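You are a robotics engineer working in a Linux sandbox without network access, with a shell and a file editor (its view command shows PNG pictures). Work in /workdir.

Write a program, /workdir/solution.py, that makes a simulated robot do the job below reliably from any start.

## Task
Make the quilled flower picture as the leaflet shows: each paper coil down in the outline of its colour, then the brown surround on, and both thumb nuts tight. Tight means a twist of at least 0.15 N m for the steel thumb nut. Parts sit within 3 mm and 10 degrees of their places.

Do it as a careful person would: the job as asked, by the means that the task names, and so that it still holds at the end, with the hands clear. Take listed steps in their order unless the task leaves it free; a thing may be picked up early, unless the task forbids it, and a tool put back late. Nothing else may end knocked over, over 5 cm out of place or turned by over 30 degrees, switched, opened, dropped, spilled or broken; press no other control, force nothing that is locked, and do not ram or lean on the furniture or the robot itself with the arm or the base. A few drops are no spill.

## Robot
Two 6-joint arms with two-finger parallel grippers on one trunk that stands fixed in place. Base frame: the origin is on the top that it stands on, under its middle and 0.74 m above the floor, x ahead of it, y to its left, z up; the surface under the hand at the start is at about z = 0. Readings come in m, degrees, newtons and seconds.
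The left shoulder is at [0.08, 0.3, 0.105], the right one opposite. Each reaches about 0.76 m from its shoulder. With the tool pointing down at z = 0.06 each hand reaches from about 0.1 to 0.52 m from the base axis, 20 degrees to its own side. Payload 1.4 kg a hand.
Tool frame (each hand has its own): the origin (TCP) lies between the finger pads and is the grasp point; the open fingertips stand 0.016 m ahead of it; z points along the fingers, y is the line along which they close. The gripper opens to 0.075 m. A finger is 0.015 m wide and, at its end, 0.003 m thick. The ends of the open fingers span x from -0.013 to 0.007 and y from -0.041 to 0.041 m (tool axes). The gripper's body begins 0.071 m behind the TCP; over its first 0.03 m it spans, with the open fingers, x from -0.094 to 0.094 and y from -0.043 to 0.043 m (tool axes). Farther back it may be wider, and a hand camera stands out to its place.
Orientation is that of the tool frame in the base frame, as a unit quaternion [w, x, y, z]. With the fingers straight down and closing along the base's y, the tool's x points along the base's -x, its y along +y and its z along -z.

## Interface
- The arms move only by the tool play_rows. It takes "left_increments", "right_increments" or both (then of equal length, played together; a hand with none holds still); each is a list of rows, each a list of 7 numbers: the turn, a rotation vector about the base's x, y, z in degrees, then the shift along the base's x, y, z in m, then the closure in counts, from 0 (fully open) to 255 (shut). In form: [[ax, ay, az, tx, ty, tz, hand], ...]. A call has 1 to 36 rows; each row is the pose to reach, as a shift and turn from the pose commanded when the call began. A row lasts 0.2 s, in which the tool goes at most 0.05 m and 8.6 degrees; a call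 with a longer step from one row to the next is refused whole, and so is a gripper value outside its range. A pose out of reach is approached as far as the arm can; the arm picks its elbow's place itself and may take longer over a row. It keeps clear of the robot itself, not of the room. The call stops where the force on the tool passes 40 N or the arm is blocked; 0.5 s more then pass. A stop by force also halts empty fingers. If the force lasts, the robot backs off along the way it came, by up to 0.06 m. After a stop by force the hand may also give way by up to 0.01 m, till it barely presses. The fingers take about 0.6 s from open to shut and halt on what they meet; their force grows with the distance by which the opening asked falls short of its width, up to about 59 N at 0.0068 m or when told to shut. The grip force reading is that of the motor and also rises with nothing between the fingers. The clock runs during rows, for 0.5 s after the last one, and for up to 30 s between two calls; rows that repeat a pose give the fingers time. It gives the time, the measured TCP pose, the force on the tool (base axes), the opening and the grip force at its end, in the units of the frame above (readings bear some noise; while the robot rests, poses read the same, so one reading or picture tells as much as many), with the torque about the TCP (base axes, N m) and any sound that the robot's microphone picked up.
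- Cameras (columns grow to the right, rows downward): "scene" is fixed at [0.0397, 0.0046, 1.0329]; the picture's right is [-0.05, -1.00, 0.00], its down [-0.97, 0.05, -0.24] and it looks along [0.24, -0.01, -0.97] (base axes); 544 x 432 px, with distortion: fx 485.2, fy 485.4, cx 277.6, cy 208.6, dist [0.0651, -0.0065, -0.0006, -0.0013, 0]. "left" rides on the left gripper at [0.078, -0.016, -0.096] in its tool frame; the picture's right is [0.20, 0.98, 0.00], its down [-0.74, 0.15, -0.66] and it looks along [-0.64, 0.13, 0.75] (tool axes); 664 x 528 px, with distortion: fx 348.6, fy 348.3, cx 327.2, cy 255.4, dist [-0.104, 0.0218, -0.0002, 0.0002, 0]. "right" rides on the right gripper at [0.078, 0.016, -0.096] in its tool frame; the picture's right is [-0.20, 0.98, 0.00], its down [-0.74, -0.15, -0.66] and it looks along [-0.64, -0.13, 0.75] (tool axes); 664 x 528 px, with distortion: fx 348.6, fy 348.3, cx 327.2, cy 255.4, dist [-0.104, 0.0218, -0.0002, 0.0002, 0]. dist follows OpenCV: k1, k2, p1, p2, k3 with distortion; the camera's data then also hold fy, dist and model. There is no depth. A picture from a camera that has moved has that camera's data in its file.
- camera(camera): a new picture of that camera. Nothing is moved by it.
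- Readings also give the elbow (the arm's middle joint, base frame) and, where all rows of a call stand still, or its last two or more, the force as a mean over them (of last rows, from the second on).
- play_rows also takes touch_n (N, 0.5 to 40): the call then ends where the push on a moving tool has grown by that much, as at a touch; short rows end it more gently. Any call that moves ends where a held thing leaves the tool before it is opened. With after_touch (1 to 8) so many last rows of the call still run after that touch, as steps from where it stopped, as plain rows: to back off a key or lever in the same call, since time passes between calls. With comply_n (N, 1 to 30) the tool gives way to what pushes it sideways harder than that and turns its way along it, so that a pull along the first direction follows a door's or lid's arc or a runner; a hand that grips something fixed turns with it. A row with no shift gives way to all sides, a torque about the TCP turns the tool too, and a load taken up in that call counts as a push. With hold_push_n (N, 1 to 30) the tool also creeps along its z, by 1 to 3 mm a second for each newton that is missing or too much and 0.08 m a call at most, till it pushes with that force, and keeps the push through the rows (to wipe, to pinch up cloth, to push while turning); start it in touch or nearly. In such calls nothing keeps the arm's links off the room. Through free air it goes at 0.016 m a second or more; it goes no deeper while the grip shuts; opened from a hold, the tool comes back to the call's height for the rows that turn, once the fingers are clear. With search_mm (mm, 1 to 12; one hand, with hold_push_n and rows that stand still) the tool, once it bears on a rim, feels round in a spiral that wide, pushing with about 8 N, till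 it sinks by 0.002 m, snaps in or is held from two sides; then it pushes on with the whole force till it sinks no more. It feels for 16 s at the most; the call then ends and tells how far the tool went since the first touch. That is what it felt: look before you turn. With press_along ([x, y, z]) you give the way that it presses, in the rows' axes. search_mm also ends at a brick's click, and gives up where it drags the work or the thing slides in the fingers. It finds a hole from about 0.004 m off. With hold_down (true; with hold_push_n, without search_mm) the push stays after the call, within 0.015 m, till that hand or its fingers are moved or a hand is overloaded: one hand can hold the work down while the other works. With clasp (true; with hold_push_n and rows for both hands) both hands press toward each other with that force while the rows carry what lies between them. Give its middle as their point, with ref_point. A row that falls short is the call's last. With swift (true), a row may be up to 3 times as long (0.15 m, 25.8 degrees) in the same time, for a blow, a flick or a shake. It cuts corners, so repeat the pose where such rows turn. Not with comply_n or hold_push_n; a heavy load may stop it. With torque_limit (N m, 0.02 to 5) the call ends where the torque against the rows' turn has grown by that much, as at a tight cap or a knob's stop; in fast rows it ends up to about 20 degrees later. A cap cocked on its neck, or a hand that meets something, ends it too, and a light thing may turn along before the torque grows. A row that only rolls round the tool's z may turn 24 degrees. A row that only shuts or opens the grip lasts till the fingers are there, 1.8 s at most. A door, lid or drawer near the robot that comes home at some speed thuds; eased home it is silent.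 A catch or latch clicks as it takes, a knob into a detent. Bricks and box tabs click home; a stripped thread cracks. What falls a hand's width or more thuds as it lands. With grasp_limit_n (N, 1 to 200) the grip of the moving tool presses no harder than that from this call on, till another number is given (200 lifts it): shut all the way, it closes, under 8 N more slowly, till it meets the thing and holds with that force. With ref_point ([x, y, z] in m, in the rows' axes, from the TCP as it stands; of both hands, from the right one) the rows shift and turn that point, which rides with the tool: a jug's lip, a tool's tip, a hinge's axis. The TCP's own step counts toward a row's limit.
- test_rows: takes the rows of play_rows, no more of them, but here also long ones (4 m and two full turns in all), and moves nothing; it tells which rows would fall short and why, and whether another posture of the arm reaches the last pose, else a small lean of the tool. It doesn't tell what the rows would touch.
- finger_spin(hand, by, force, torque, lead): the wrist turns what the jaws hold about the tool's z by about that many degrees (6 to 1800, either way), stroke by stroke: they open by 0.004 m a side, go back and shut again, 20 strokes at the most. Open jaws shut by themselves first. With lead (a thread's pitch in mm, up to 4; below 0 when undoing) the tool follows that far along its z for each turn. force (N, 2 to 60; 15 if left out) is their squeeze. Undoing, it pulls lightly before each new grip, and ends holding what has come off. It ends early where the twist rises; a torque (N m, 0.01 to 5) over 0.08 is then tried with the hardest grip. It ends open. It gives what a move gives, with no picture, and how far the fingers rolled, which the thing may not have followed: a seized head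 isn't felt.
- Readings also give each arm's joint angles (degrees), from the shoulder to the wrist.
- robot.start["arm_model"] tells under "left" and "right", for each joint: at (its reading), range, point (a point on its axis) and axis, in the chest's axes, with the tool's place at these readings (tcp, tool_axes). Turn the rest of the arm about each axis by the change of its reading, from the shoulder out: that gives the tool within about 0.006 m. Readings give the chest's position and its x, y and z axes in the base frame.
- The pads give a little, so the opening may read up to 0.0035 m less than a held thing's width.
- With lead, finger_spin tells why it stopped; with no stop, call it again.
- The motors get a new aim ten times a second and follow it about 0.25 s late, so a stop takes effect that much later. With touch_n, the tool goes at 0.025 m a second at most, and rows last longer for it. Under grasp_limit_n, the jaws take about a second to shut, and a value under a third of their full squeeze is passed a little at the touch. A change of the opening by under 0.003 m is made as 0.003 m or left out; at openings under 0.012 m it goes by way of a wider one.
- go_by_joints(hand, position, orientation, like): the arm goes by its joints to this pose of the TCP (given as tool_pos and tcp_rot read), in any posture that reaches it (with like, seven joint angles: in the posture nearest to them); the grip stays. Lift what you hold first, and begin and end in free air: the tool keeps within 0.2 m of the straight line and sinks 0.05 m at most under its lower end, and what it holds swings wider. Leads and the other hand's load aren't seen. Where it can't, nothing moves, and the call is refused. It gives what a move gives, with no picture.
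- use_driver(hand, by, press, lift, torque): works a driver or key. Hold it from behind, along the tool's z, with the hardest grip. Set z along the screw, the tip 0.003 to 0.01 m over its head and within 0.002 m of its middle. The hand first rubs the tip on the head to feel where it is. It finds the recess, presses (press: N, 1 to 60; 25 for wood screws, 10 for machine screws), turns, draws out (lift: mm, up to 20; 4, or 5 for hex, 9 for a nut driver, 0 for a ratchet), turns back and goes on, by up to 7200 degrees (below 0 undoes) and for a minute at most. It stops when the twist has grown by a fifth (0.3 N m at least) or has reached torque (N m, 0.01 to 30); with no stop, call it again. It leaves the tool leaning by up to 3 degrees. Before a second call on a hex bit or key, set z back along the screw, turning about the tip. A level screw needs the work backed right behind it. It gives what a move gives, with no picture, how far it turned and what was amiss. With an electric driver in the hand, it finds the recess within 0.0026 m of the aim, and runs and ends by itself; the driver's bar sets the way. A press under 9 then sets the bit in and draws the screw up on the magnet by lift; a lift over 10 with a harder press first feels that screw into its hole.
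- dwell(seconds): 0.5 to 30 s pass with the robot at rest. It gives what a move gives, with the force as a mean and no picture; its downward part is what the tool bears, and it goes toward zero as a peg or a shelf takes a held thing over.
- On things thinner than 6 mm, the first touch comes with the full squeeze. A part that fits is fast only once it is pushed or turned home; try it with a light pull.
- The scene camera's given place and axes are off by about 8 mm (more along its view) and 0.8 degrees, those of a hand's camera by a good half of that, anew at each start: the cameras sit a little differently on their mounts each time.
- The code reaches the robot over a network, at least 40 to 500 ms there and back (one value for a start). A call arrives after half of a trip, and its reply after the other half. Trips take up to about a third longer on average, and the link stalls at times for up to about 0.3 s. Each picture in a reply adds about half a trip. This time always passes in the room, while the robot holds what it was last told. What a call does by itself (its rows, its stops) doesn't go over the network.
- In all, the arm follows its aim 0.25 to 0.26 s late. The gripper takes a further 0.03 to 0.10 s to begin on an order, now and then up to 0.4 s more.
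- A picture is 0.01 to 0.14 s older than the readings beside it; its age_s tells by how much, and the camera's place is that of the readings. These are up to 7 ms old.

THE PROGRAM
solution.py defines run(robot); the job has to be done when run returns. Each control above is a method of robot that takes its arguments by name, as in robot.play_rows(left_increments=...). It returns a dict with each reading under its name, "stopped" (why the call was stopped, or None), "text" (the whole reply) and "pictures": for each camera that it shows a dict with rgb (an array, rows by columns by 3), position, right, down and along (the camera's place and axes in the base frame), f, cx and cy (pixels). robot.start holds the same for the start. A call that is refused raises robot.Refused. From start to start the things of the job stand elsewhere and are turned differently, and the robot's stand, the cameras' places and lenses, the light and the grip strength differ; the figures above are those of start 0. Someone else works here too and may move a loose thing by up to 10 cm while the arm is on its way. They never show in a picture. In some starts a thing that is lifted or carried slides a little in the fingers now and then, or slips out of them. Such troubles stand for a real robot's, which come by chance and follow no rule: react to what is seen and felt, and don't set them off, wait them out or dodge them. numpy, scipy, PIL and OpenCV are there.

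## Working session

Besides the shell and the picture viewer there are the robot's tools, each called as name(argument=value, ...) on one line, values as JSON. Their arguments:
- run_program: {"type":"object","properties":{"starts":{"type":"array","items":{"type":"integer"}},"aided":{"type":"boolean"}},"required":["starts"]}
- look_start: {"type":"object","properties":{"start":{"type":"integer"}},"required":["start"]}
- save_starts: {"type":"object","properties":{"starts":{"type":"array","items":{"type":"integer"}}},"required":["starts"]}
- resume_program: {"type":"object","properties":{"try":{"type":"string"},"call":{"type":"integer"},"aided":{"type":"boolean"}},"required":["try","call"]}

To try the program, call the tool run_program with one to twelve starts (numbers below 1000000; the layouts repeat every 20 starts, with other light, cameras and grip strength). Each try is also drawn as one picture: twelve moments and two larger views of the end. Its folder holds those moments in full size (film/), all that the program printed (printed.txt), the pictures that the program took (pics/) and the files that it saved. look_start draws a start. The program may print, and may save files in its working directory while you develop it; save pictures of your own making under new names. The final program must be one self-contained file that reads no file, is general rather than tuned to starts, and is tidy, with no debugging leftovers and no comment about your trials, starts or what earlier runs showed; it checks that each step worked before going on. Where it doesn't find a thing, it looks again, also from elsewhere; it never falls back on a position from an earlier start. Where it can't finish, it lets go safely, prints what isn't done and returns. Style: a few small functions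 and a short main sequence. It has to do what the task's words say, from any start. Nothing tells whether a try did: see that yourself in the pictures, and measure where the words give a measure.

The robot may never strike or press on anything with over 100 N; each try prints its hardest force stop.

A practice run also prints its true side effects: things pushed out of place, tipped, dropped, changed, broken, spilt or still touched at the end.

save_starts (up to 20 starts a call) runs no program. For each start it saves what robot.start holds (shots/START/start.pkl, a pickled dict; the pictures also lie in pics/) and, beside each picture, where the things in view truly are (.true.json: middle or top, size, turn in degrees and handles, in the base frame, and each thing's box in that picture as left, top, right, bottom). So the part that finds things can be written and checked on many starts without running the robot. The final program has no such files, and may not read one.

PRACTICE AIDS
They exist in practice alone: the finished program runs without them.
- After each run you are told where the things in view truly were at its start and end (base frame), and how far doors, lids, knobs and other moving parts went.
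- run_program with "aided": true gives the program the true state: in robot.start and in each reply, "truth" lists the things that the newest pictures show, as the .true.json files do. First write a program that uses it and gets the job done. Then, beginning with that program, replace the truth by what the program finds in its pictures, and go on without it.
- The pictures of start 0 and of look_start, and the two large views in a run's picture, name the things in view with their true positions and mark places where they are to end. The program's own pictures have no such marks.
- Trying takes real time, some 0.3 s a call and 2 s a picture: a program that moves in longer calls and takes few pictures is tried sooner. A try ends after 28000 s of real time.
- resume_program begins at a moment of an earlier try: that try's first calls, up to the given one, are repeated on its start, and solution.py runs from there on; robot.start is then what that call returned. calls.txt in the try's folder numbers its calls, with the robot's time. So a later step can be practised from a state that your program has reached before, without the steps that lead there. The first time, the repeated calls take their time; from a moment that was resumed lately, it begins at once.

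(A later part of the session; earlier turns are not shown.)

```bash
cd /workdir && ls && wc -l src/*.py && cat src/a_geometry.py src/b_vision.py
```

```text
__pycache__
base.py
build.sh
dbg.py
ds.py
ed.py
good.pkl
kin.py
mont.py
pics
poses.pkl
quill.py
runs
shots
solution.py
src
start0
t1.py
t10.py
t11.py
t12.py
t13.py
t14.py
t15.py
t16.py
t17.py
t18.py
t2.py
t3.py
t4.py
t5.py
t6.py
t7.py
t8.py
t9.py
v
vis.py
  212 src/a_geometry.py
  186 src/b_vision.py
  263 src/c_arm.py
  101 src/d_things.py
  224 src/e_bench.py
  147 src/f_plan.py
  141 src/g_acts.py
 1274 total
"""Makes the quilled flower picture: ten coils, the surround, two thumb nuts.

Lengths are in mm and angles in degrees. Poses are 4x4 matrices, often stacks of them. The world
frame lies on the table under the middle of the picture panel, with x away from the robot and z up.
The arms read their own place poorly, so every hand picture is matched to the board's grid and the
flower's outlines, and a Kalman filter learns from that where each hand truly is.
"""
from collections import namedtuple

import cv2
import numpy as np
from numpy.linalg import inv, norm
from scipy.spatial.transform import Rotation

X, Y, Z = AXES = np.eye(3)


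# ---------------------------------------------------------------- poses

def pose(place=(0, 0, 0), turn=(0, 0, 0)):
    """Poses from places and rotation vectors."""
    place, turn = np.broadcast_arrays(np.asarray(place, float), np.asarray(turn, float))
    T = np.zeros(place.shape[:-1] + (4, 4))
    T[..., :3, :3] = Rotation.from_rotvec(np.radians(turn.reshape(-1, 3))).as_matrix().reshape(place.shape + (3,))
    T[..., :3, 3] = place
    T[..., 3, 3] = 1
    return T


def about(axis, angle):
    return pose(turn=np.multiply.outer(angle, axis))


def frame(place, x, y, z):
    T = pose(place)
    T[:3, :3] = Rotation.from_matrix(np.column_stack([x, y, z])).as_matrix()
    return T


def nudge(T, twist):
    """T shifted by twist[:3] and turned about its own origin by twist[3:], both in world axes."""
    twist = np.asarray(twist, float)
    moved = pose(turn=twist[..., 3:]) @ T
    moved[..., :3, 3] = T[..., :3, 3] + twist[..., :3]
    return moved


def gap(T, U):
    """The twist that takes T to U."""
    R = U[..., :3, :3] @ np.swapaxes(T[..., :3, :3], -1, -2)
    turn = Rotation.from_matrix(R.reshape(-1, 3, 3)).as_rotvec(degrees=True)
    return np.concatenate([U[..., :3, 3] - T[..., :3, 3], turn.reshape(R.shape[:-1])], -1)


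def carried(T, points):
    return points @ np.swapaxes(T[..., :3, :3], -1, -2) + T[..., None, :3, 3]


def unit(v):
    return v / (norm(v, axis=-1, keepdims=True) + 1e-12)


def slant(T, direction=Z):
    """The angle between the z axis of T and a direction."""
    return np.degrees(np.arccos(np.clip(T[..., :3, 2] @ direction, -1, 1)))


def lattice(*axes):
    return np.stack(np.meshgrid(*axes, indexing="ij"), -1).reshape(-1, len(axes)).astype(float)


def rectangle(x0, x1, y0, y1):
    return np.array([(x0, y0), (x1, y0), (x1, y1), (x0, y1)], float)


def at_height(points, z):
    return np.column_stack([points, np.full(len(points), float(z))])


def closed(polygon):
    return np.vstack([polygon, polygon[:1]])


# ---------------------------------------------------------------- the things of the job

STEP, BRIGHT_LINE, DARK_LINE = (-1, 0, 1), (-.5, 1, -.5), (.5, -1, .5)


def edge(curve, kind, spacing, side=None, flank=0.1):
    """Marks along a curve: a point, one a little ahead, one to the (brighter) side, and the kind."""
    curve = np.asarray(curve, float)
    run = np.r_[0, np.cumsum(norm(np.diff(curve, axis=0), axis=1))]
    count = max(1, round(run[-1] / spacing))
    stops = (np.arange(count) + .5) * run[-1] / count
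    here, ahead = (np.column_stack([np.interp(stops + d, run, c) for c in curve.T]) for d in (0, .2))
    across = unit(np.cross(Z, ahead - here)) if side is None else np.asarray(side)
    return np.stack([here, ahead, here + flank * across, np.tile(kind, (count, 1))], 1)


class Shape:
    """A prism along z whose outline may be pointed at its -x and +x ends."""

    def __init__(self, length, width, height, points=(.5, .5), turns=0, phase=0):
        self.length, self.width, self.height, self.points = length, width, height, points
        self.turns, self.phase = turns, phase
        self.round = length == width
        self.belly = length / 2 * (points[0] - points[1]) / sum(points)
        self.twists = np.arange(0, 360, 30 if self.round else 180 if points[0] == points[1] else 360)
        ring = self.outline(np.arange(24) * np.pi / 12)
        self.corners = np.vstack([at_height(ring, -height / 2), at_height(ring, height / 2)])

    def outline(self, t, inset=0.0):
        a, b = self.points
        bulge = ((1 + np.cos(t)) * (a + b) / (2 * a)) ** a * ((1 - np.cos(t)) * (a + b) / (2 * b)) ** b
        return np.column_stack([(self.length / 2 - inset) * np.cos(t),
                                (self.width / 2 - inset) * np.sign(np.sin(t)) * bulge])

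    def rim(self, offset):
        """The 14-sided wall that stands round a coil on the panel."""
        corners = self.outline(np.arange(14) * np.pi / 7)
        normals = unit(np.roll(corners, -1, 0) - corners)[:, ::-1] * (1, -1)
        mitres = unit(normals + np.roll(normals, 1, 0))
        return corners + offset * mitres / (mitres * normals).sum(1, keepdims=True)

    def face(self, side):
        """Marks on the upper (1) or lower (-1) face: a coil's spiral, or a nut's rim and hole."""
        z, lap = side * self.height / 2, np.linspace(0, 2 * np.pi, 100)
        if not self.turns:
            return np.vstack([edge(at_height(self.outline(lap), z), STEP, 2),
                              edge(at_height(self.outline(-lap, self.width / 2 - 3), z), STEP, .6)])
        t = np.linspace(.6, self.turns - .4, 400)
        spiral = self.outline(self.phase + 2 * np.pi * t, .7) * (.06 + .94 * t / self.turns)[:, None]
        return np.vstack([edge(at_height(curve, z), BRIGHT_LINE, 1.5, flank=.9)
                          for curve in (spiral, self.outline(lap, .7))])


CENTRE = Shape(24, 24, 17, turns=4)
PETAL = Shape(40, 24, 17, (.835, .477), turns=4, phase=np.pi)
LEAF = Shape(46, 18, 17, (.58, .58), turns=3)
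BUD = Shape(18, 18, 17, turns=3)
NUT = Shape(24.4, 24.4, 14)
SHAPES = dict(yellow=CENTRE, orange=PETAL, red=PETAL, blue=PETAL, purple=PETAL, pink=PETAL,
              green=LEAF, teal=BUD, steel=NUT)

BOARD_TOP, PANEL_TOP, RIM_TOP, SURROUND_TOP, STUD_TOP = 16, 28, 35, 40, 52
BOARD, PANEL = rectangle(-120, 210, -400, 400), rectangle(-105, 105, -115, 115)
STUDS = np.array([(0, 102.5), (0, -102.5)])
Slot = namedtuple("Slot", "colour pose")


def slot(colour, x, y, yaw, out=0.0):
    return Slot(colour, pose((x, y, PANEL_TOP + SHAPES[colour].height / 2), yaw * Z) @ pose(out * X))


FLOWER = [slot("yellow", 20, 0, 90),
          slot("orange", 20, 0, -72, 41.5), slot("red", 20, 0, 0, 41.5), slot("blue", 20, 0, 72, 41.5),
          slot("purple", 20, 0, 144, 41.5), slot("pink", 20, 0, -144, 41.5),
          slot("green", -61.5, -31.06, -70), slot("green", -61.5, 31.06, 70),
          slot("teal", -24.3, -66.1, 90), slot("teal", -24.3, 66.1, 90)]
STEMS = [((5, 0), (-85.5, 0)), ((-45, 0), (-28, 55)), ((-45, 0), (-28, -55))]


def rim_of(place, offset, z):
    return at_height(carried(place.pose, at_height(SHAPES[place.colour].rim(offset), 0))[:, :2], z)


def landmarks():
    """Marks of the board's grid, the panel's edges, the stems and the rims."""
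    grid = [((x, -385), (x, 385)) for x in range(-105, 196, 50)]
    grid += [((-105, y), (195, y)) for y in range(-375, 376, 50)]
    marks = [edge(at_height(np.array(line) - (.35, .4), BOARD_TOP), BRIGHT_LINE, 6.25, flank=.8) for line in grid]
    marks += [edge(at_height(np.array(line), PANEL_TOP), DARK_LINE, 4, flank=2) for line in STEMS]
    marks += [edge(closed(rim_of(place, 3, RIM_TOP)), STEP, 3.5) for place in FLOWER]
    return np.vstack(marks + [edge(closed(at_height(PANEL, PANEL_TOP)), STEP, 5)])


LANDMARKS = landmarks()


# ---------------------------------------------------------------- the hand

TIP = 15.7
FINGER = ((0, 2.9), (6, 3.8), (12, 4.8), (20, 6.3), (30, 9), (40, 18), (55, 31), (72, 35))


def finger(side, opening):
    """Points on a finger in the tool frame; FINGER gives its thickness by the height over its tip."""
    return np.array([(x, side * (opening / 2 + y), TIP - h) for h, thick in FINGER
                     for x in np.linspace(-6 - .77 * min(h, 60), 6.1, 3 + h // 12) for y in (0, thick)])


def finger_marks(opening):
    """The finger edges that the hand's camera sees against the background."""
    marks, h = [], np.linspace(1, 30, 8)
    for s in (1, -1):
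        y = s * opening / 2
        outer = np.column_stack([6.1 + 0 * h, y + s * (2.84 + .139 * h + .0015 * h * h), TIP - h])
        marks += [edge(outer, STEP, 2, s * Y), edge([(-6.8, y, TIP - 1), (-29.1, y, TIP - 30)], STEP, 2.5, -s * Y),
                  edge([(4.5, y, TIP), (-4.5, y, TIP)], STEP, 1.8, -s * Y),
                  edge([(6.1, y + s * .8, TIP), (6.1, y + s * 2, TIP)], STEP, .4, Z)]
    return np.vstack(marks)


PALM = lattice(np.linspace(-94, 14, 5), np.linspace(-62, 62, 6), (-50, -95))
WRIST = lattice((-80, -44, -8), (-36, 0, 36), (-140, -200))
LENS = lattice((45, 76, 106), (-30, 0, 30), (-88, -126))


def hand(opening):
    return np.vstack([finger(1, opening), finger(-1, opening), PALM, WRIST, LENS])


# ---------------------------------------------------------------- pictures

HUES = dict(red=(340, 369, .45), pink=(8, 45, .16), purple=(41, 100, .35), blue=(110, 162, .3), teal=(162, 205, .35),
            green=(205, 260, .35), yellow=(260, 303, .42), orange=(297, 340, .48))
BOARD_CHROMA = np.array([.2, -.16])


def sample(image, pixels):
    flat = np.ascontiguousarray(pixels, np.float32).reshape(-1, pixels.shape[-2], 2)
    found = cv2.remap(image, flat, None, cv2.INTER_LINEAR, borderMode=cv2.BORDER_REPLICATE)
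    return found.reshape(pixels.shape[:-1] + image.shape[2:])


def disc(diameter):
    return cv2.getStructuringElement(cv2.MORPH_ELLIPSE, (int(diameter) | 1,) * 2)


class View:
    """A picture, its camera's pose, and a mask of what the hand hides in it."""

    def __init__(self, picture, tint=(0, 0)):
        self.rgb = np.asarray(picture["rgb"], np.float32)
        self.log = np.log(self.rgb + 20)
        self.grey = np.log(self.rgb.mean(2) + 10)
        self.pose = frame(1000 * np.array(picture["position"]), picture["right"], picture["down"], picture["along"])
        self.focal = np.array([picture["f"], picture.get("fy", picture["f"])])
        self.middle = np.array([picture["cx"], picture["cy"]])
        self.distortion = np.array(picture.get("dist", np.zeros(5)), float)
        self.hidden = np.zeros(self.grey.shape, np.uint8)
        soft = np.log(cv2.GaussianBlur(self.rgb, (0, 0), .7) + 8)
        self.chroma = soft[..., ::2] - soft[..., 1:2] - np.asarray(tint, np.float32)

    def project(self, points, camera=None):
        local = carried(inv(self.pose if camera is None else camera), points)
        flat = np.clip(local[..., :2] / np.maximum(local[..., 2:], 1), -4, 4)
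        k1, k2, p1, p2, k3 = self.distortion
        r2 = np.minimum((flat * flat).sum(-1, keepdims=True), 2.5)
        bent = flat * (1 + r2 * (k1 + r2 * (k2 + r2 * k3)) + 2 * (flat * (p2, p1)).sum(-1, keepdims=True))
        return (bent + r2 * (p2, p1)) * self.focal + self.middle

    def rays(self, pixels):
        flat = cv2.undistortPoints(((np.asarray(pixels, float) - self.middle) / self.focal).reshape(-1, 1, 2),
                                   np.eye(3), self.distortion)
        return at_height(flat[:, 0], 1) @ self.pose[:3, :3].T

    def on_level(self, pixels, z):
        rays = self.rays(pixels)
        return self.pose[:3, 3] + rays * ((z - self.pose[2, 3]) / np.minimum(rays[:, 2], -1e-3))[:, None]

    def scale(self, point):
        """Pixels per mm at a point."""
        return self.focal[0] / max((point - self.pose[:3, 3]) @ self.pose[:3, 2], 40)

    def sees(self, points, border=5):
        pixels = self.project(points)
        inside = ((pixels > border) & (pixels < np.array(self.grey.shape[::-1]) - border)).all(-1)
        return inside & (sample(self.hidden, pixels) == 0)

    def cover(self, mask, points, margin):
        """Paints the convex hull of the points into a mask."""
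        hull = cv2.convexHull(np.round(self.project(points)).astype(np.int32))
        cv2.fillConvexPoly(mask, hull, 1)
        cv2.polylines(mask, [hull], True, 1, max(1, int(2 * margin)))

    def coloured(self, colour):
        low, high, least = HUES[colour]
        strength, hue = cv2.cartToPolar(*cv2.split(self.chroma), angleInDegrees=True)
        least = np.interp(self.grey, (3.4, 4.5, 5.2), (least + .3, least, least * .8))
        return (((hue - low) % 360 < high - low) & (strength > least) & (self.hidden == 0)).astype(np.uint8)


def blobs(mask, thinnest):
    """The pixels of each patch of a mask, without specks and lines."""
    mask = cv2.morphologyEx(mask, cv2.MORPH_CLOSE, disc(thinnest))
    count, labels = cv2.connectedComponents(cv2.morphologyEx(mask, cv2.MORPH_OPEN, disc(thinnest)))
    return [np.argwhere(labels == i)[:, ::-1] for i in range(1, count)]


# ---------------------------------------------------------------- fitting models to pictures

def spread(shift, turn):
    return np.diag(np.r_[np.broadcast_to(shift, 3), np.broadcast_to(turn, 3)].astype(float))


def settle(misses, start, doubt, guess=None, rounds=6, soft=2.0):
    """Robust Gauss-Newton on poses near their starts; doubt is a root of the prior covariance.

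    Gives the poses, their steps from the start in units of doubt, those steps' covariance and the cost."""
    step = np.zeros(start.shape[:-2] + (6,)) if guess is None else guess
    probes = np.vstack([np.zeros(6), .01 * np.eye(6)])
    for _ in range(rounds):
        miss = misses(nudge(start[..., None, :, :], (step[..., None, :] + probes) @ np.swapaxes(doubt, -1, -2)))
        slope = (miss[..., 1:, :] - miss[..., :1, :]) / .01
        weighted = slope / (1 + (miss[..., :1, :] / soft) ** 2)
        covariance = inv(weighted @ np.swapaxes(slope, -1, -2) + np.eye(6))
        step = step - (covariance @ (weighted @ miss[..., 0, :, None] + step[..., None]))[..., 0]
    best = nudge(start, (doubt @ step[..., None])[..., 0])
    cost = soft ** 2 * np.log1p((misses(best) / soft) ** 2).sum(-1) + (step ** 2).sum(-1)
    return best, step, covariance, cost


def profiles(image, pixels, kinds, reach):
    """How well each mark matches the picture at a row of offsets across it."""
    normal = unit(pixels[1] - pixels[0])[:, ::-1] * (-1, 1)
    flank = ((pixels[2] - pixels[0]) * normal).sum(1)
    normal *= np.where(flank < 0, -1, 1)[:, None]
    offsets = np.arange(-2 * round(reach), 2 * round(reach) + 1) / 2
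    across = offsets + np.multiply.outer([-1, 0, 1], np.abs(flank) + 1)[..., None]
    values = sample(image, pixels[0][:, None] + across[..., None] * normal[:, None])
    match = (values * kinds.T[..., None]).sum(0)
    return normal, offsets, match, match - np.abs(kinds[:, 1:2] * (values[0] - values[2])) / 2


def best_shift(normal, offsets, strength):
    """The picture shift under which most marks find their like."""
    ticks = np.arange(-offsets[-1], offsets[-1] + .1, max(1, offsets[-1] / 14))
    shifts = lattice(ticks, ticks)
    shifts = shifts[norm(shifts, axis=1) <= offsets[-1]]
    table = cv2.GaussianBlur(np.clip(strength, 0, .4), (0, 1), 1 + offsets[-1] / 6)
    columns = np.round(2 * (shifts @ normal.T + offsets[-1])).astype(int)
    return shifts[table[np.arange(len(normal)), columns].sum(1).argmax()]


Fit = namedtuple("Fit", "pose covariance found score")


def track(image, project, marks, start, doubt, reach, window=3):
    """Fits a pose so that project(pose, points) lays the marks onto the picture's edges and lines."""
    best, step, rows = start, None, np.arange(len(marks))
    for stage, span in enumerate((reach + window, window, 3, 2)):
        pixels = np.stack([project(best, marks[:, i]) for i in range(3)])
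        normal, offsets, match, strength = profiles(image, pixels, marks[:, 3], span)
        expected = normal @ best_shift(normal, offsets, strength) if stage == 0 else np.zeros(len(marks))
        near = np.abs(offsets - expected[:, None]) <= min(window, span)
        peak = np.clip(np.where(near, match, -9).argmax(1), 1, len(offsets) - 2)
        before, top, after = (match[rows, peak + i] for i in (-1, 0, 1))
        offset = offsets[peak] + np.clip((after - before) / (4 * (2 * top - before - after) + 1e-6), -.5, .5)
        found = (strength[rows, peak] > .07) & (top >= np.maximum(before, after))
        weight = found / (.3 * np.sqrt(max(1, found.sum() / 80)) * (2.5, 1.5, 1, 1)[stage])
        aim = pixels[0] + offset[:, None] * normal
        best, step, covariance, _ = settle(lambda T: ((project(T, marks[:, 0]) - aim) * normal).sum(-1) * weight,
                                           start, doubt, step, 3, weight.max() * (2.5, 1, .6, .5)[stage] + 1e-6)
    pixels = np.stack([project(best, marks[:, i]) for i in range(3)])
    found &= np.abs(((pixels[0] - aim) * normal).sum(-1)) < .8
    match = profiles(image, pixels, marks[:, 3], 0)[2]
    return Fit(best, doubt @ covariance @ doubt.T, found, np.tanh(match / .25).mean())


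def track_thing(view, marks, start, doubt, reach, image=None, window=2):
    """Fits the pose of a thing by those of its marks that are in sight."""
    seen = view.sees(carried(start, marks[:, 0]))
    if seen.sum() < .3 * len(marks):
        return Fit(start, doubt @ doubt.T, np.zeros(1, bool), 0.0)
    return track(view.grey if image is None else image, lambda T, points: view.project(carried(T, points)),
                 marks[seen], start, doubt, reach * view.scale(start[:3, 3]), window)


def track_face(view, shape, start, doubt, reach):
    side = np.sign(start[:3, 2] @ (view.pose[:3, 3] - start[:3, 3]))
    return track_thing(view, shape.face(side), start, doubt, reach)


def find_flower(view):
    """The camera's pose in the world from the flower's coloured patches, or None."""
    patches = []
    for colour in HUES:
        for blob in blobs(view.coloured(colour), 4 * view.scale(np.zeros(3)) + 1):
            spot = view.on_level(blob.mean(0), RIM_TOP)[0]
            if 60 < len(blob) / view.scale(spot) ** 2 < 1100:
                patches += [(spot[:2] - place.pose[:2, 3], place.pose[:3, 3] - 5 * Z, blob.mean(0))
                            for place in FLOWER if place.colour == colour]
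    if not patches:
        return None
    origins, places, pixels = map(np.array, zip(*patches))
    agree = max(norm(origins[:, None] - origins, axis=2) < 20, key=sum)
    if agree.sum() < 6:
        return None
    start = pose(-np.r_[np.median(origins[agree], 0), 0]) @ view.pose
    noise = view.scale(np.r_[origins[agree][0], PANEL_TOP])

    def misses(T):
        return (view.project(places[agree], T) - pixels[agree]).reshape(T.shape[:-2] + (-1,)) / noise

    return settle(misses, start, spread(25, 4))[0]
```

```bash
cd /workdir && cat src/c_arm.py src/d_things.py
```

```text
# ---------------------------------------------------------------- what stands in the way

class Ground:
    """A height map of the bench."""
    CELL, CORNER = 2, np.array([-600, -950])

    def __init__(self):
        self.map = np.zeros((600, 950), np.float32)

    def add(self, points, top, margin=0):
        cells = np.round((np.asarray(points)[:, :2] - self.CORNER) / self.CELL).astype(np.int32)
        hull = cv2.convexHull(np.ascontiguousarray(cells[:, ::-1]))
        mask = cv2.fillConvexPoly(np.zeros(self.map.shape, np.uint8), hull, 1)
        if margin:
            cv2.polylines(mask, [hull], True, 1, round(2 * margin / self.CELL))
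        np.maximum(self.map, top, out=self.map, where=mask > 0)

    def height(self, points):
        cells = np.round((points[..., :2] - self.CORNER) / self.CELL).astype(int)
        return self.map[cells[..., 0].clip(0, self.map.shape[0] - 1), cells[..., 1].clip(0, self.map.shape[1] - 1)]

    def clearance(self, T, points):
        points = carried(T, points)
        return (points[..., 2] - self.height(points)).min(-1)

    def hides(self, points, eye):
        rays = eye - points
        over = points + np.multiply.outer([1.5, 4, 7, 11, 16, 22, 30], rays / np.maximum(rays[:, 2:], 1))
        return (self.height(over) > over[..., 2]).any(0)

    def hit(self, view, pixel, above):
        """Where a pixel's ray first comes within a height of the ground."""
        ray = view.rays(pixel)[0]
        heights = np.arange(min(300, view.pose[2, 3] - 20), -1, -1.)
        points = view.pose[:3, 3] + np.outer((heights - view.pose[2, 3]) / min(ray[2], -.05), ray)
        return points[np.argmax(heights <= self.height(points) + above)]


def landmarks_in(view, ground, distance):
    eye = view.pose[:3, 3]
    marks = LANDMARKS[view.sees(LANDMARKS[:, 0]) & (norm(LANDMARKS[:, 0] - eye, axis=1) < distance)]
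    return marks[~ground.hides(marks[:, 0], eye)]


# ---------------------------------------------------------------- the arms

UPPER_ARM, FOREARM, ELBOW_BEND = 264, 252.3, 13.76
CHAIN = (((0, 0, 0), 2, 0), ((20, 0, 0), 1, 0), ((0, 0, UPPER_ARM), 1, -ELBOW_BEND), ((0, 0, FOREARM), 1, ELBOW_BEND),
         ((0, 0, 73.7), 0, -90), ((0, 0, 0), 2, 0))
FLANGE = pose((44, 0, 166.7))
LOWEST, HIGHEST = np.array([(-110, -60, 25, -88, 2, -118), (110, 118, 175, 88, 178, 118)])
DOWN = about(Y, 180)
FULL_OPENING, CRUISE = 75, 76


class Setback(Exception):
    """A step did not go as planned; the job goes on from what is seen then."""


def links(root, joints):
    chain = [np.broadcast_to(root, joints.shape[:-1] + (4, 4))]
    for i, (offset, axis, zero) in enumerate(CHAIN):
        chain.append(chain[-1] @ pose(offset, np.multiply.outer(joints[..., i] + zero, AXES[axis])))
    return chain + [chain[-1] @ FLANGE]


def joints_for(tool):
    """The joint angles for tool poses in the arm's own frame, and their least room to a limit."""
    wrist = tool @ inv(FLANGE)
    swing = np.arctan2(wrist[..., 1, 3], wrist[..., 0, 3])
    M = about(Z, -np.degrees(swing)) @ wrist
    pitch = np.arctan2(M[..., 0, 2], M[..., 2, 2]) % (2 * np.pi)
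    out, up = M[..., 0, 3] - 20 - 73.7 * np.sin(pitch), M[..., 2, 3] - 73.7 * np.cos(pitch)
    bend = np.arccos(np.clip((out ** 2 + up ** 2 - UPPER_ARM ** 2 - FOREARM ** 2) / (2 * UPPER_ARM * FOREARM), -1, 1))
    lean = np.arctan2(out, up) - np.arctan2(FOREARM * np.sin(bend), UPPER_ARM + FOREARM * np.cos(bend))
    joints = np.degrees(np.stack([swing, lean, bend, pitch - lean - bend, np.arccos(np.clip(M[..., 1, 2], -1, 1)),
                                  np.arctan2(M[..., 1, 0], M[..., 1, 1])], -1)) + (0, 0, ELBOW_BEND, -ELBOW_BEND, 0, 0)
    return joints, np.minimum(joints - LOWEST, HIGHEST - joints).min(-1)


class Arm:
    """An arm with its camera, and a filter for the gap between its readings and its true pose.

    The filter holds a twist of each link, each joint's sag and backlash, and a passing error of the tool."""
    LINK_DOUBT = [(20, 20, 8, .7, .7, 1.5)] + [np.r_[2, 2, 2, .3 + 2.7 * AXES[axis]] for _, axis, _ in CHAIN]
    PASSING = np.array([.6, .6, .6, .15, .15, .15])

    def __init__(self, robot, side, base):
        self.robot, self.side, self.base = robot, side, base
        self.outward = 1 if side == "left" else -1
        self.root = base @ pose((60, 300 * self.outward, 105))
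        self.state = np.zeros(60)
        self.covariance = np.diag(np.r_[np.ravel(self.LINK_DOUBT), [.57] * 6, [.17] * 6, self.PASSING] ** 2)
        self.joints, self.backlash = None, np.zeros(6)
        self.closure, self.tint, self.parked = 0, np.zeros(2), False
        self.take_readings(robot.start)
        self.given_mount = self.mount = inv(self.read) @ base @ View(robot.start["pictures"][side]).pose
        self.mount_covariance = spread(4.5, .35) ** 2

    def take_readings(self, reply):
        w, x, y, z = reply[self.side + "_tcp_rot"]
        turn = Rotation.from_quat([x, y, z, w]).as_rotvec(degrees=True)
        self.read = self.base @ pose(1000 * np.array(reply[self.side + "_tool_pos"]), turn)
        self.opening = 1000 * reply[self.side + "_grip_width"]
        joints = np.delete(reply[self.side + "_joint angles"], 2)
        if self.side == "left":
            joints = joints * (-1, 1, 1, 1, -1, -1) + (0, 0, 0, 0, 180, 0)
        if self.joints is not None:
            self.backlash = np.clip(self.backlash + (joints - self.joints) / .2, -1, 1)
            self.forget(.15 + norm(joints - self.joints) / 25)
        self.joints, self.reply = joints, reply

    def forget(self, amount):
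        keep = np.r_[np.ones(54), np.full(6, np.exp(-amount))]
        self.state *= keep
        self.covariance *= np.outer(keep, keep)
        self.covariance[54:, 54:] += np.diag((1 - keep[-1] ** 2) * self.PASSING ** 2)

    def effects(self, joints):
        """How each entry of the filter's state twists the tool."""
        *chain, tool = links(self.root, joints)
        twists = np.zeros(joints.shape[:-1] + (7, 6, 6))
        for i, link in enumerate(chain):
            twists[..., i, :3, :3] = twists[..., i, 3:, 3:] = link[..., :3, :3]
            twists[..., i, :3, 3:] = np.radians(np.cross(link[..., :3, :3], (tool - link)[..., :3, 3:], axis=-2))
        jacobian = np.stack([twists[..., i + 1, :, 3 + axis] for i, (_, axis, _) in enumerate(CHAIN)], -1)
        masses = ((1.2, chain[2], chain[3], 2), (1, chain[3], chain[4], 3), (.5, chain[5], chain[5], 4),
                  (.9, chain[6], tool, 6))
        torque = np.stack([sum(-.0098 * kg * np.cross(jacobian[..., 3:, j], ((a + b) / 2 - chain[j + 1])[..., :3, 3])[..., 2]
                               for kg, a, b, link in masses if link > j) for j in range(6)], -1)
        return np.concatenate([*np.moveaxis(twists, -3, 0), jacobian * torque[..., None, :], jacobian * self.backlash,
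                               np.broadcast_to(np.eye(6), jacobian.shape)], -1)

    @property
    def tool(self):
        return nudge(self.read, self.effects(self.joints) @ self.state)

    def solve(self, tool):
        """The readings and joint angles that truly give these tool poses, and the room to the limits."""
        read = tool
        for _ in range(3):
            joints = joints_for(inv(self.root) @ read)[0]
            read = nudge(tool, -self.effects(joints) @ self.state)
        return (read,) + joints_for(inv(self.root) @ read)

    # ---- looking

    def picture(self):
        view = View(self.robot.camera(camera=self.side)["pictures"][self.side], self.tint)
        self.read = self.base @ view.pose @ inv(self.given_mount)
        self.place_camera(view)
        return view

    def place_camera(self, view):
        view.pose, view.hidden[:] = self.mount, 0
        for part in finger(1, self.opening), finger(-1, self.opening), PALM:
            view.cover(view.hidden, part, 3)
        view.pose = self.tool @ self.mount

    def measure_mount(self, view):
        """Finds where the camera truly sits on the hand, from the fingers' outline."""
        fits = [track(view.log[..., 0], lambda T, points: view.project(points, T), finger_marks(self.opening),
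                      self.mount @ pose(depth * Z), np.linalg.cholesky(self.mount_covariance), 40)
                for depth in np.array([-2, -1, 0, 1, 2]) * np.sqrt(self.mount_covariance[2, 2])]
        best = max(fits, key=lambda fit: fit.score)
        if best.found.mean() < .6:
            return False
        self.mount, self.mount_covariance = best.pose, best.covariance + spread(.3, .02) ** 2
        self.place_camera(view)
        return True

    def locate_camera(self, view, ground, start=None):
        """Matches the landmarks in a picture and teaches the filter; tells whether that worked."""
        tool, effects = self.tool, self.effects(self.joints)
        expected = effects @ self.covariance @ effects.T
        fit = Fit(tool if start is None else start, expected, np.zeros(1, bool), 0)
        for reach in np.clip(8 + 5 * np.sqrt(np.trace(expected[:3, :3])), 12, 40), 12, 12:
            view.pose = fit.pose @ self.mount
            marks = landmarks_in(view, ground, 450)
            if len(marks) < 40 or fit.found.mean() > .7:
                break
            fit = track(view.log[..., 2], lambda T, points: view.project(points, T @ self.mount), marks, fit.pose,
                        np.linalg.cholesky(expected), reach, 5)
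        worked = fit.found.sum() > 30 and fit.found.mean() > .45
        if worked:
            gain = self.covariance @ effects.T @ inv(expected)
            self.state += gain @ gap(tool, fit.pose)
            self.covariance -= gain @ (expected - fit.covariance) @ gain.T
        self.fit = fit
        view.pose = self.tool @ self.mount
        return worked

    # ---- moving

    def call(self, control, **arguments):
        try:
            self.take_readings(getattr(self.robot, control)(**arguments))
        except self.robot.Refused as refusal:
            raise Setback(f"{control} was refused: {refusal}") from None
        return self.reply

    def play(self, twists, **options):
        """Plays twists from the present pose as rows."""
        rows = [[*(twist[3:] @ self.base[:3, :3]), *(twist[:3] @ self.base[:3, :3] / 1000), self.closure]
                for twist in np.asarray(twists, float)]
        reply = self.call("play_rows", **{self.side + "_increments": np.array(rows).tolist()}, **options)
        if not options and (reply["stopped"] or "out of reach" in reply["text"]):
            raise Setback(f"the {self.side} arm stopped: {reply['stopped'] or 'out of reach'}")
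        return reply

    def follow(self, path, pace, **options):
        """Goes through tool poses in straight legs of at most pace mm a row."""
        rows, start = [self.read], self.read
        for read, step in zip(self.solve(np.array(path))[0], np.broadcast_to(pace, len(path))):
            twist = gap(rows[-1], read)
            count = int(max(norm(twist[:3]) / step, norm(twist[3:]) / 7.5)) + 1
            rows.extend(nudge(rows[-1], np.outer(np.arange(1, count + 1) / count, twist)))
        rows, self.parked = np.array(rows[1:] + rows[-1:]), False
        for part in np.array_split(rows, (len(rows) + 21) // 22):
            self.play(gap(start, part), **options)
            start = part[-1]

    def glide(self, tool, pace=8, **options):
        self.follow([tool], pace, **options)

    def lifted(self, tools):
        """The poses raised to cruising height, leaning outward as far as the reach demands."""
        tools = nudge(tools, np.outer(np.maximum(0, CRUISE - (tools @ pose(TIP * Z))[:, 2, 3]), np.r_[Z, 0, 0, 0]))
        axes = unit(np.cross((tools - self.root)[:, :3, 3], Z))
        options = nudge(tools, np.multiply.outer(np.arange(0, 31, 3), np.hstack([0 * axes, axes])))
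        return options[np.minimum(self.solve(options)[2], 2).argmax(0), np.arange(len(tools))]

    def route(self, stations):
        """Tool poses along straight lines between joint angles."""
        joints = np.vstack([np.linspace(a, b, int(np.abs(b - a).sum() / 14) + 2)[1:]
                            for a, b in zip(stations, stations[1:])])
        return self.lifted(nudge(links(self.root, joints)[-1], self.effects(joints) @ self.state))

    def travel(self, tool, ground, opening=None):
        """Rises, crosses at cruising height, drawn in if something is in the way, and comes down."""
        if opening is not None:
            self.set_opening(opening)
        ends = self.lifted(np.array([self.tool, tool]))
        first, last = self.solve(ends)[1]
        tucked = [np.array([end[0], 0, 95, 78, 90, end[5]]) for end in (first, last)]
        routes = [self.route([first, *via, last]) for via in ([], tucked[:1], tucked[1:], tucked)]
        points = hand(max(self.opening, opening or 0))
        route = max(routes, key=lambda tools: min(ground.clearance(tools, points).min(), 0))
        self.follow([ends[0], *route, tool], [12] + [35] * len(route) + [12])

    def set_opening(self, opening):
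        """Sets the opening for the next move."""
        self.closure = 255 * (1 - min(opening / FULL_OPENING, 1))

    def open_to(self, opening):
        self.set_opening(opening)
        self.play(np.zeros((2, 6)))

    def grip(self, force):
        self.closure = 255
        self.play(np.zeros((3, 6)), grasp_limit_n=force)


# ---------------------------------------------------------------- finding coils and nuts

class Thing:
    """A coil or nut; rough while only the scene camera has seen it."""

    def __init__(self, colour, T):
        self.colour, self.shape, self.pose, self.rough = colour, SHAPES[colour], T, True

    @property
    def corners(self):
        return carried(self.pose, self.shape.corners)

    @property
    def upright(self):
        return slant(self.pose) < 50


FLIP = about(X, 180)
COMPASS = np.column_stack([f(np.arange(20) * np.pi / 10) for f in (np.cos, np.sin)])


def resting(shape, T, level):
    """The poses lowered until the shape stands on a level."""
    lowest = carried(T, shape.corners)[..., 2].min(-1)
    return pose(np.multiply.outer(level - lowest, Z)) @ T


def fit_outline(view, shape, blob, unknown, ground):
    """Distinct resting poses whose silhouettes fit a blob, each with its misfit and doubt, the best first."""
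    extent = (blob @ COMPASS.T).max(0) + .3
    may_go_on = sample(cv2.dilate(unknown, disc(7)), blob[(blob @ COMPASS.T).argmax(0)]) > 0
    middle = (blob.min(0) + blob.max(0)) / 2
    spot = ground.hit(view, middle, shape.height / 2)
    noise = .4 + .25 * view.scale(spot)

    def misses(T):
        over = (view.project(carried(T, shape.corners)) @ COMPASS.T).max(-2) - extent
        return over * np.where(over > 0, np.where(may_go_on, .15, .6), 1) / noise

    yaws = about(Z, np.arange(0, 360, 30))
    turns = np.vstack([yaws[:1 if shape.round else 12], yaws @ about(X, 90) @ about(Z, 2 * shape.belly)])
    levels = np.unique(ground.height(spot + at_height(lattice((-14, 0, 14), (-14, 0, 14)), 0)))
    starts = np.vstack([resting(shape, pose(view.on_level(middle, level + 10)[0]) @ turns, level) for level in levels])
    options = []
    for penalty, sink, lean in ((0, .3, .7), (30, 4, 20))[:len(levels)]:
        poses, _, _, costs = settle(misses, starts, spread((8, 8, sink), (lean, lean, 20)), rounds=7, soft=3)
        sunk = ground.clearance(poses, .6 * shape.corners) - .2 * shape.height
        costs += penalty + np.minimum((sunk / (2 + sink)) ** 2, 30)
        for _ in range(3):
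            best = poses[costs.argmin()]
            options.append((costs.min(), best, spread((1, 1, sink), (lean / 2, lean / 2, 3))))
            costs[norm(carried(poses, shape.corners)[:, :, None] - carried(best, shape.corners), axis=3)
                  .min(2).max(1) < 2.5] = np.inf
    return sorted((option for option in options if option[0] < np.inf), key=lambda option: option[0])


def fit_spiral(view, shape, T, doubt, reach):
    """Fits a coil's face both ways up, as given and flipped; the way its spiral runs tells which is right."""
    starts = T @ about(Z, shape.twists[::2 if shape.round else 1])
    return [max((track_face(view, shape, start @ flip, doubt, reach) for start in starts), key=lambda fit: fit.score)
            for flip in (np.eye(4), FLIP)]


def fit_coil(view, shape, blob, unknown, ground, top=Z):
    """A blob's best pose and its misfit; where the spiral doesn't tell, the upper face is the one nearer to top."""
    options, judged = fit_outline(view, shape, blob, unknown, ground), []
    for cost, T, doubt in options:
        T = T if T[:3, 2] @ top > 0 else T @ FLIP
        if view.scale(T[:3, 3]) > 1 and cost < options[0][0] + 100:
            facing = np.clip((abs(T[:3, 2] @ unit(view.pose[:3, 3] - T[:3, 3])) - .2) / .3, 0, 1)
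            given, flipped = fit_spiral(view, shape, T, doubt, 2.5)
            fit = flipped if flipped.score > max(given.score + .1, .3) else given
            cost -= 250 * facing * (fit.score - .3)
            T = fit.pose if fit.score > .3 else T
            DEBUG.append((round(given.score, 2), round(flipped.score, 2)))
        judged.append((cost, T))
    return min(judged, key=lambda option: option[0])


DEBUG = []
def nut_faces(view, ground, centre, radius):
    """Places near a centre where a grey disc with a black hole lies, the clearest first."""
    xs, ys = (np.arange(-r - 12, r + 12, 1.5) + c for c, r in zip(centre[:2], np.broadcast_to(radius, 2)))
    points = at_height(lattice(xs, ys), centre[2]).reshape(len(xs), len(ys), 3)
    pixels = view.project(points)
    grey, tinge = sample(view.grey, pixels), norm(sample(view.chroma, pixels), axis=-1)
    ring = np.round(5.2 * COMPASS[::2]).astype(int)
    greys, tinges = (np.array([np.roll(image, step, (0, 1)) for step in ring]) for image in (grey, tinge))
    score = (np.minimum(np.sort(greys, 0)[1] - cv2.blur(grey, (2, 2)), .7) - 2 * greys.std(0)
             - 2 * np.maximum(tinges.mean(0) - .15, 0) - 2 * np.maximum(np.median(grey) - .35 - greys.mean(0), 0))
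    score = cv2.GaussianBlur(score, (0, 0), .6) - .02 * grey + .1
    peaks = (score == cv2.dilate(score, disc(15))) & (score > .25) & view.sees(points)
    return [ground.hit(view, pixels[i, j], NUT.height) - NUT.height / 2 * Z
            for i, j in sorted(np.argwhere(peaks), key=lambda peak: -score[tuple(peak)])]


def fit_nut(view, spot):
    fit = track_face(view, NUT, pose(spot), spread((3, 3, .5), 1), 3)
    return fit.pose if fit.score > .3 else None
```

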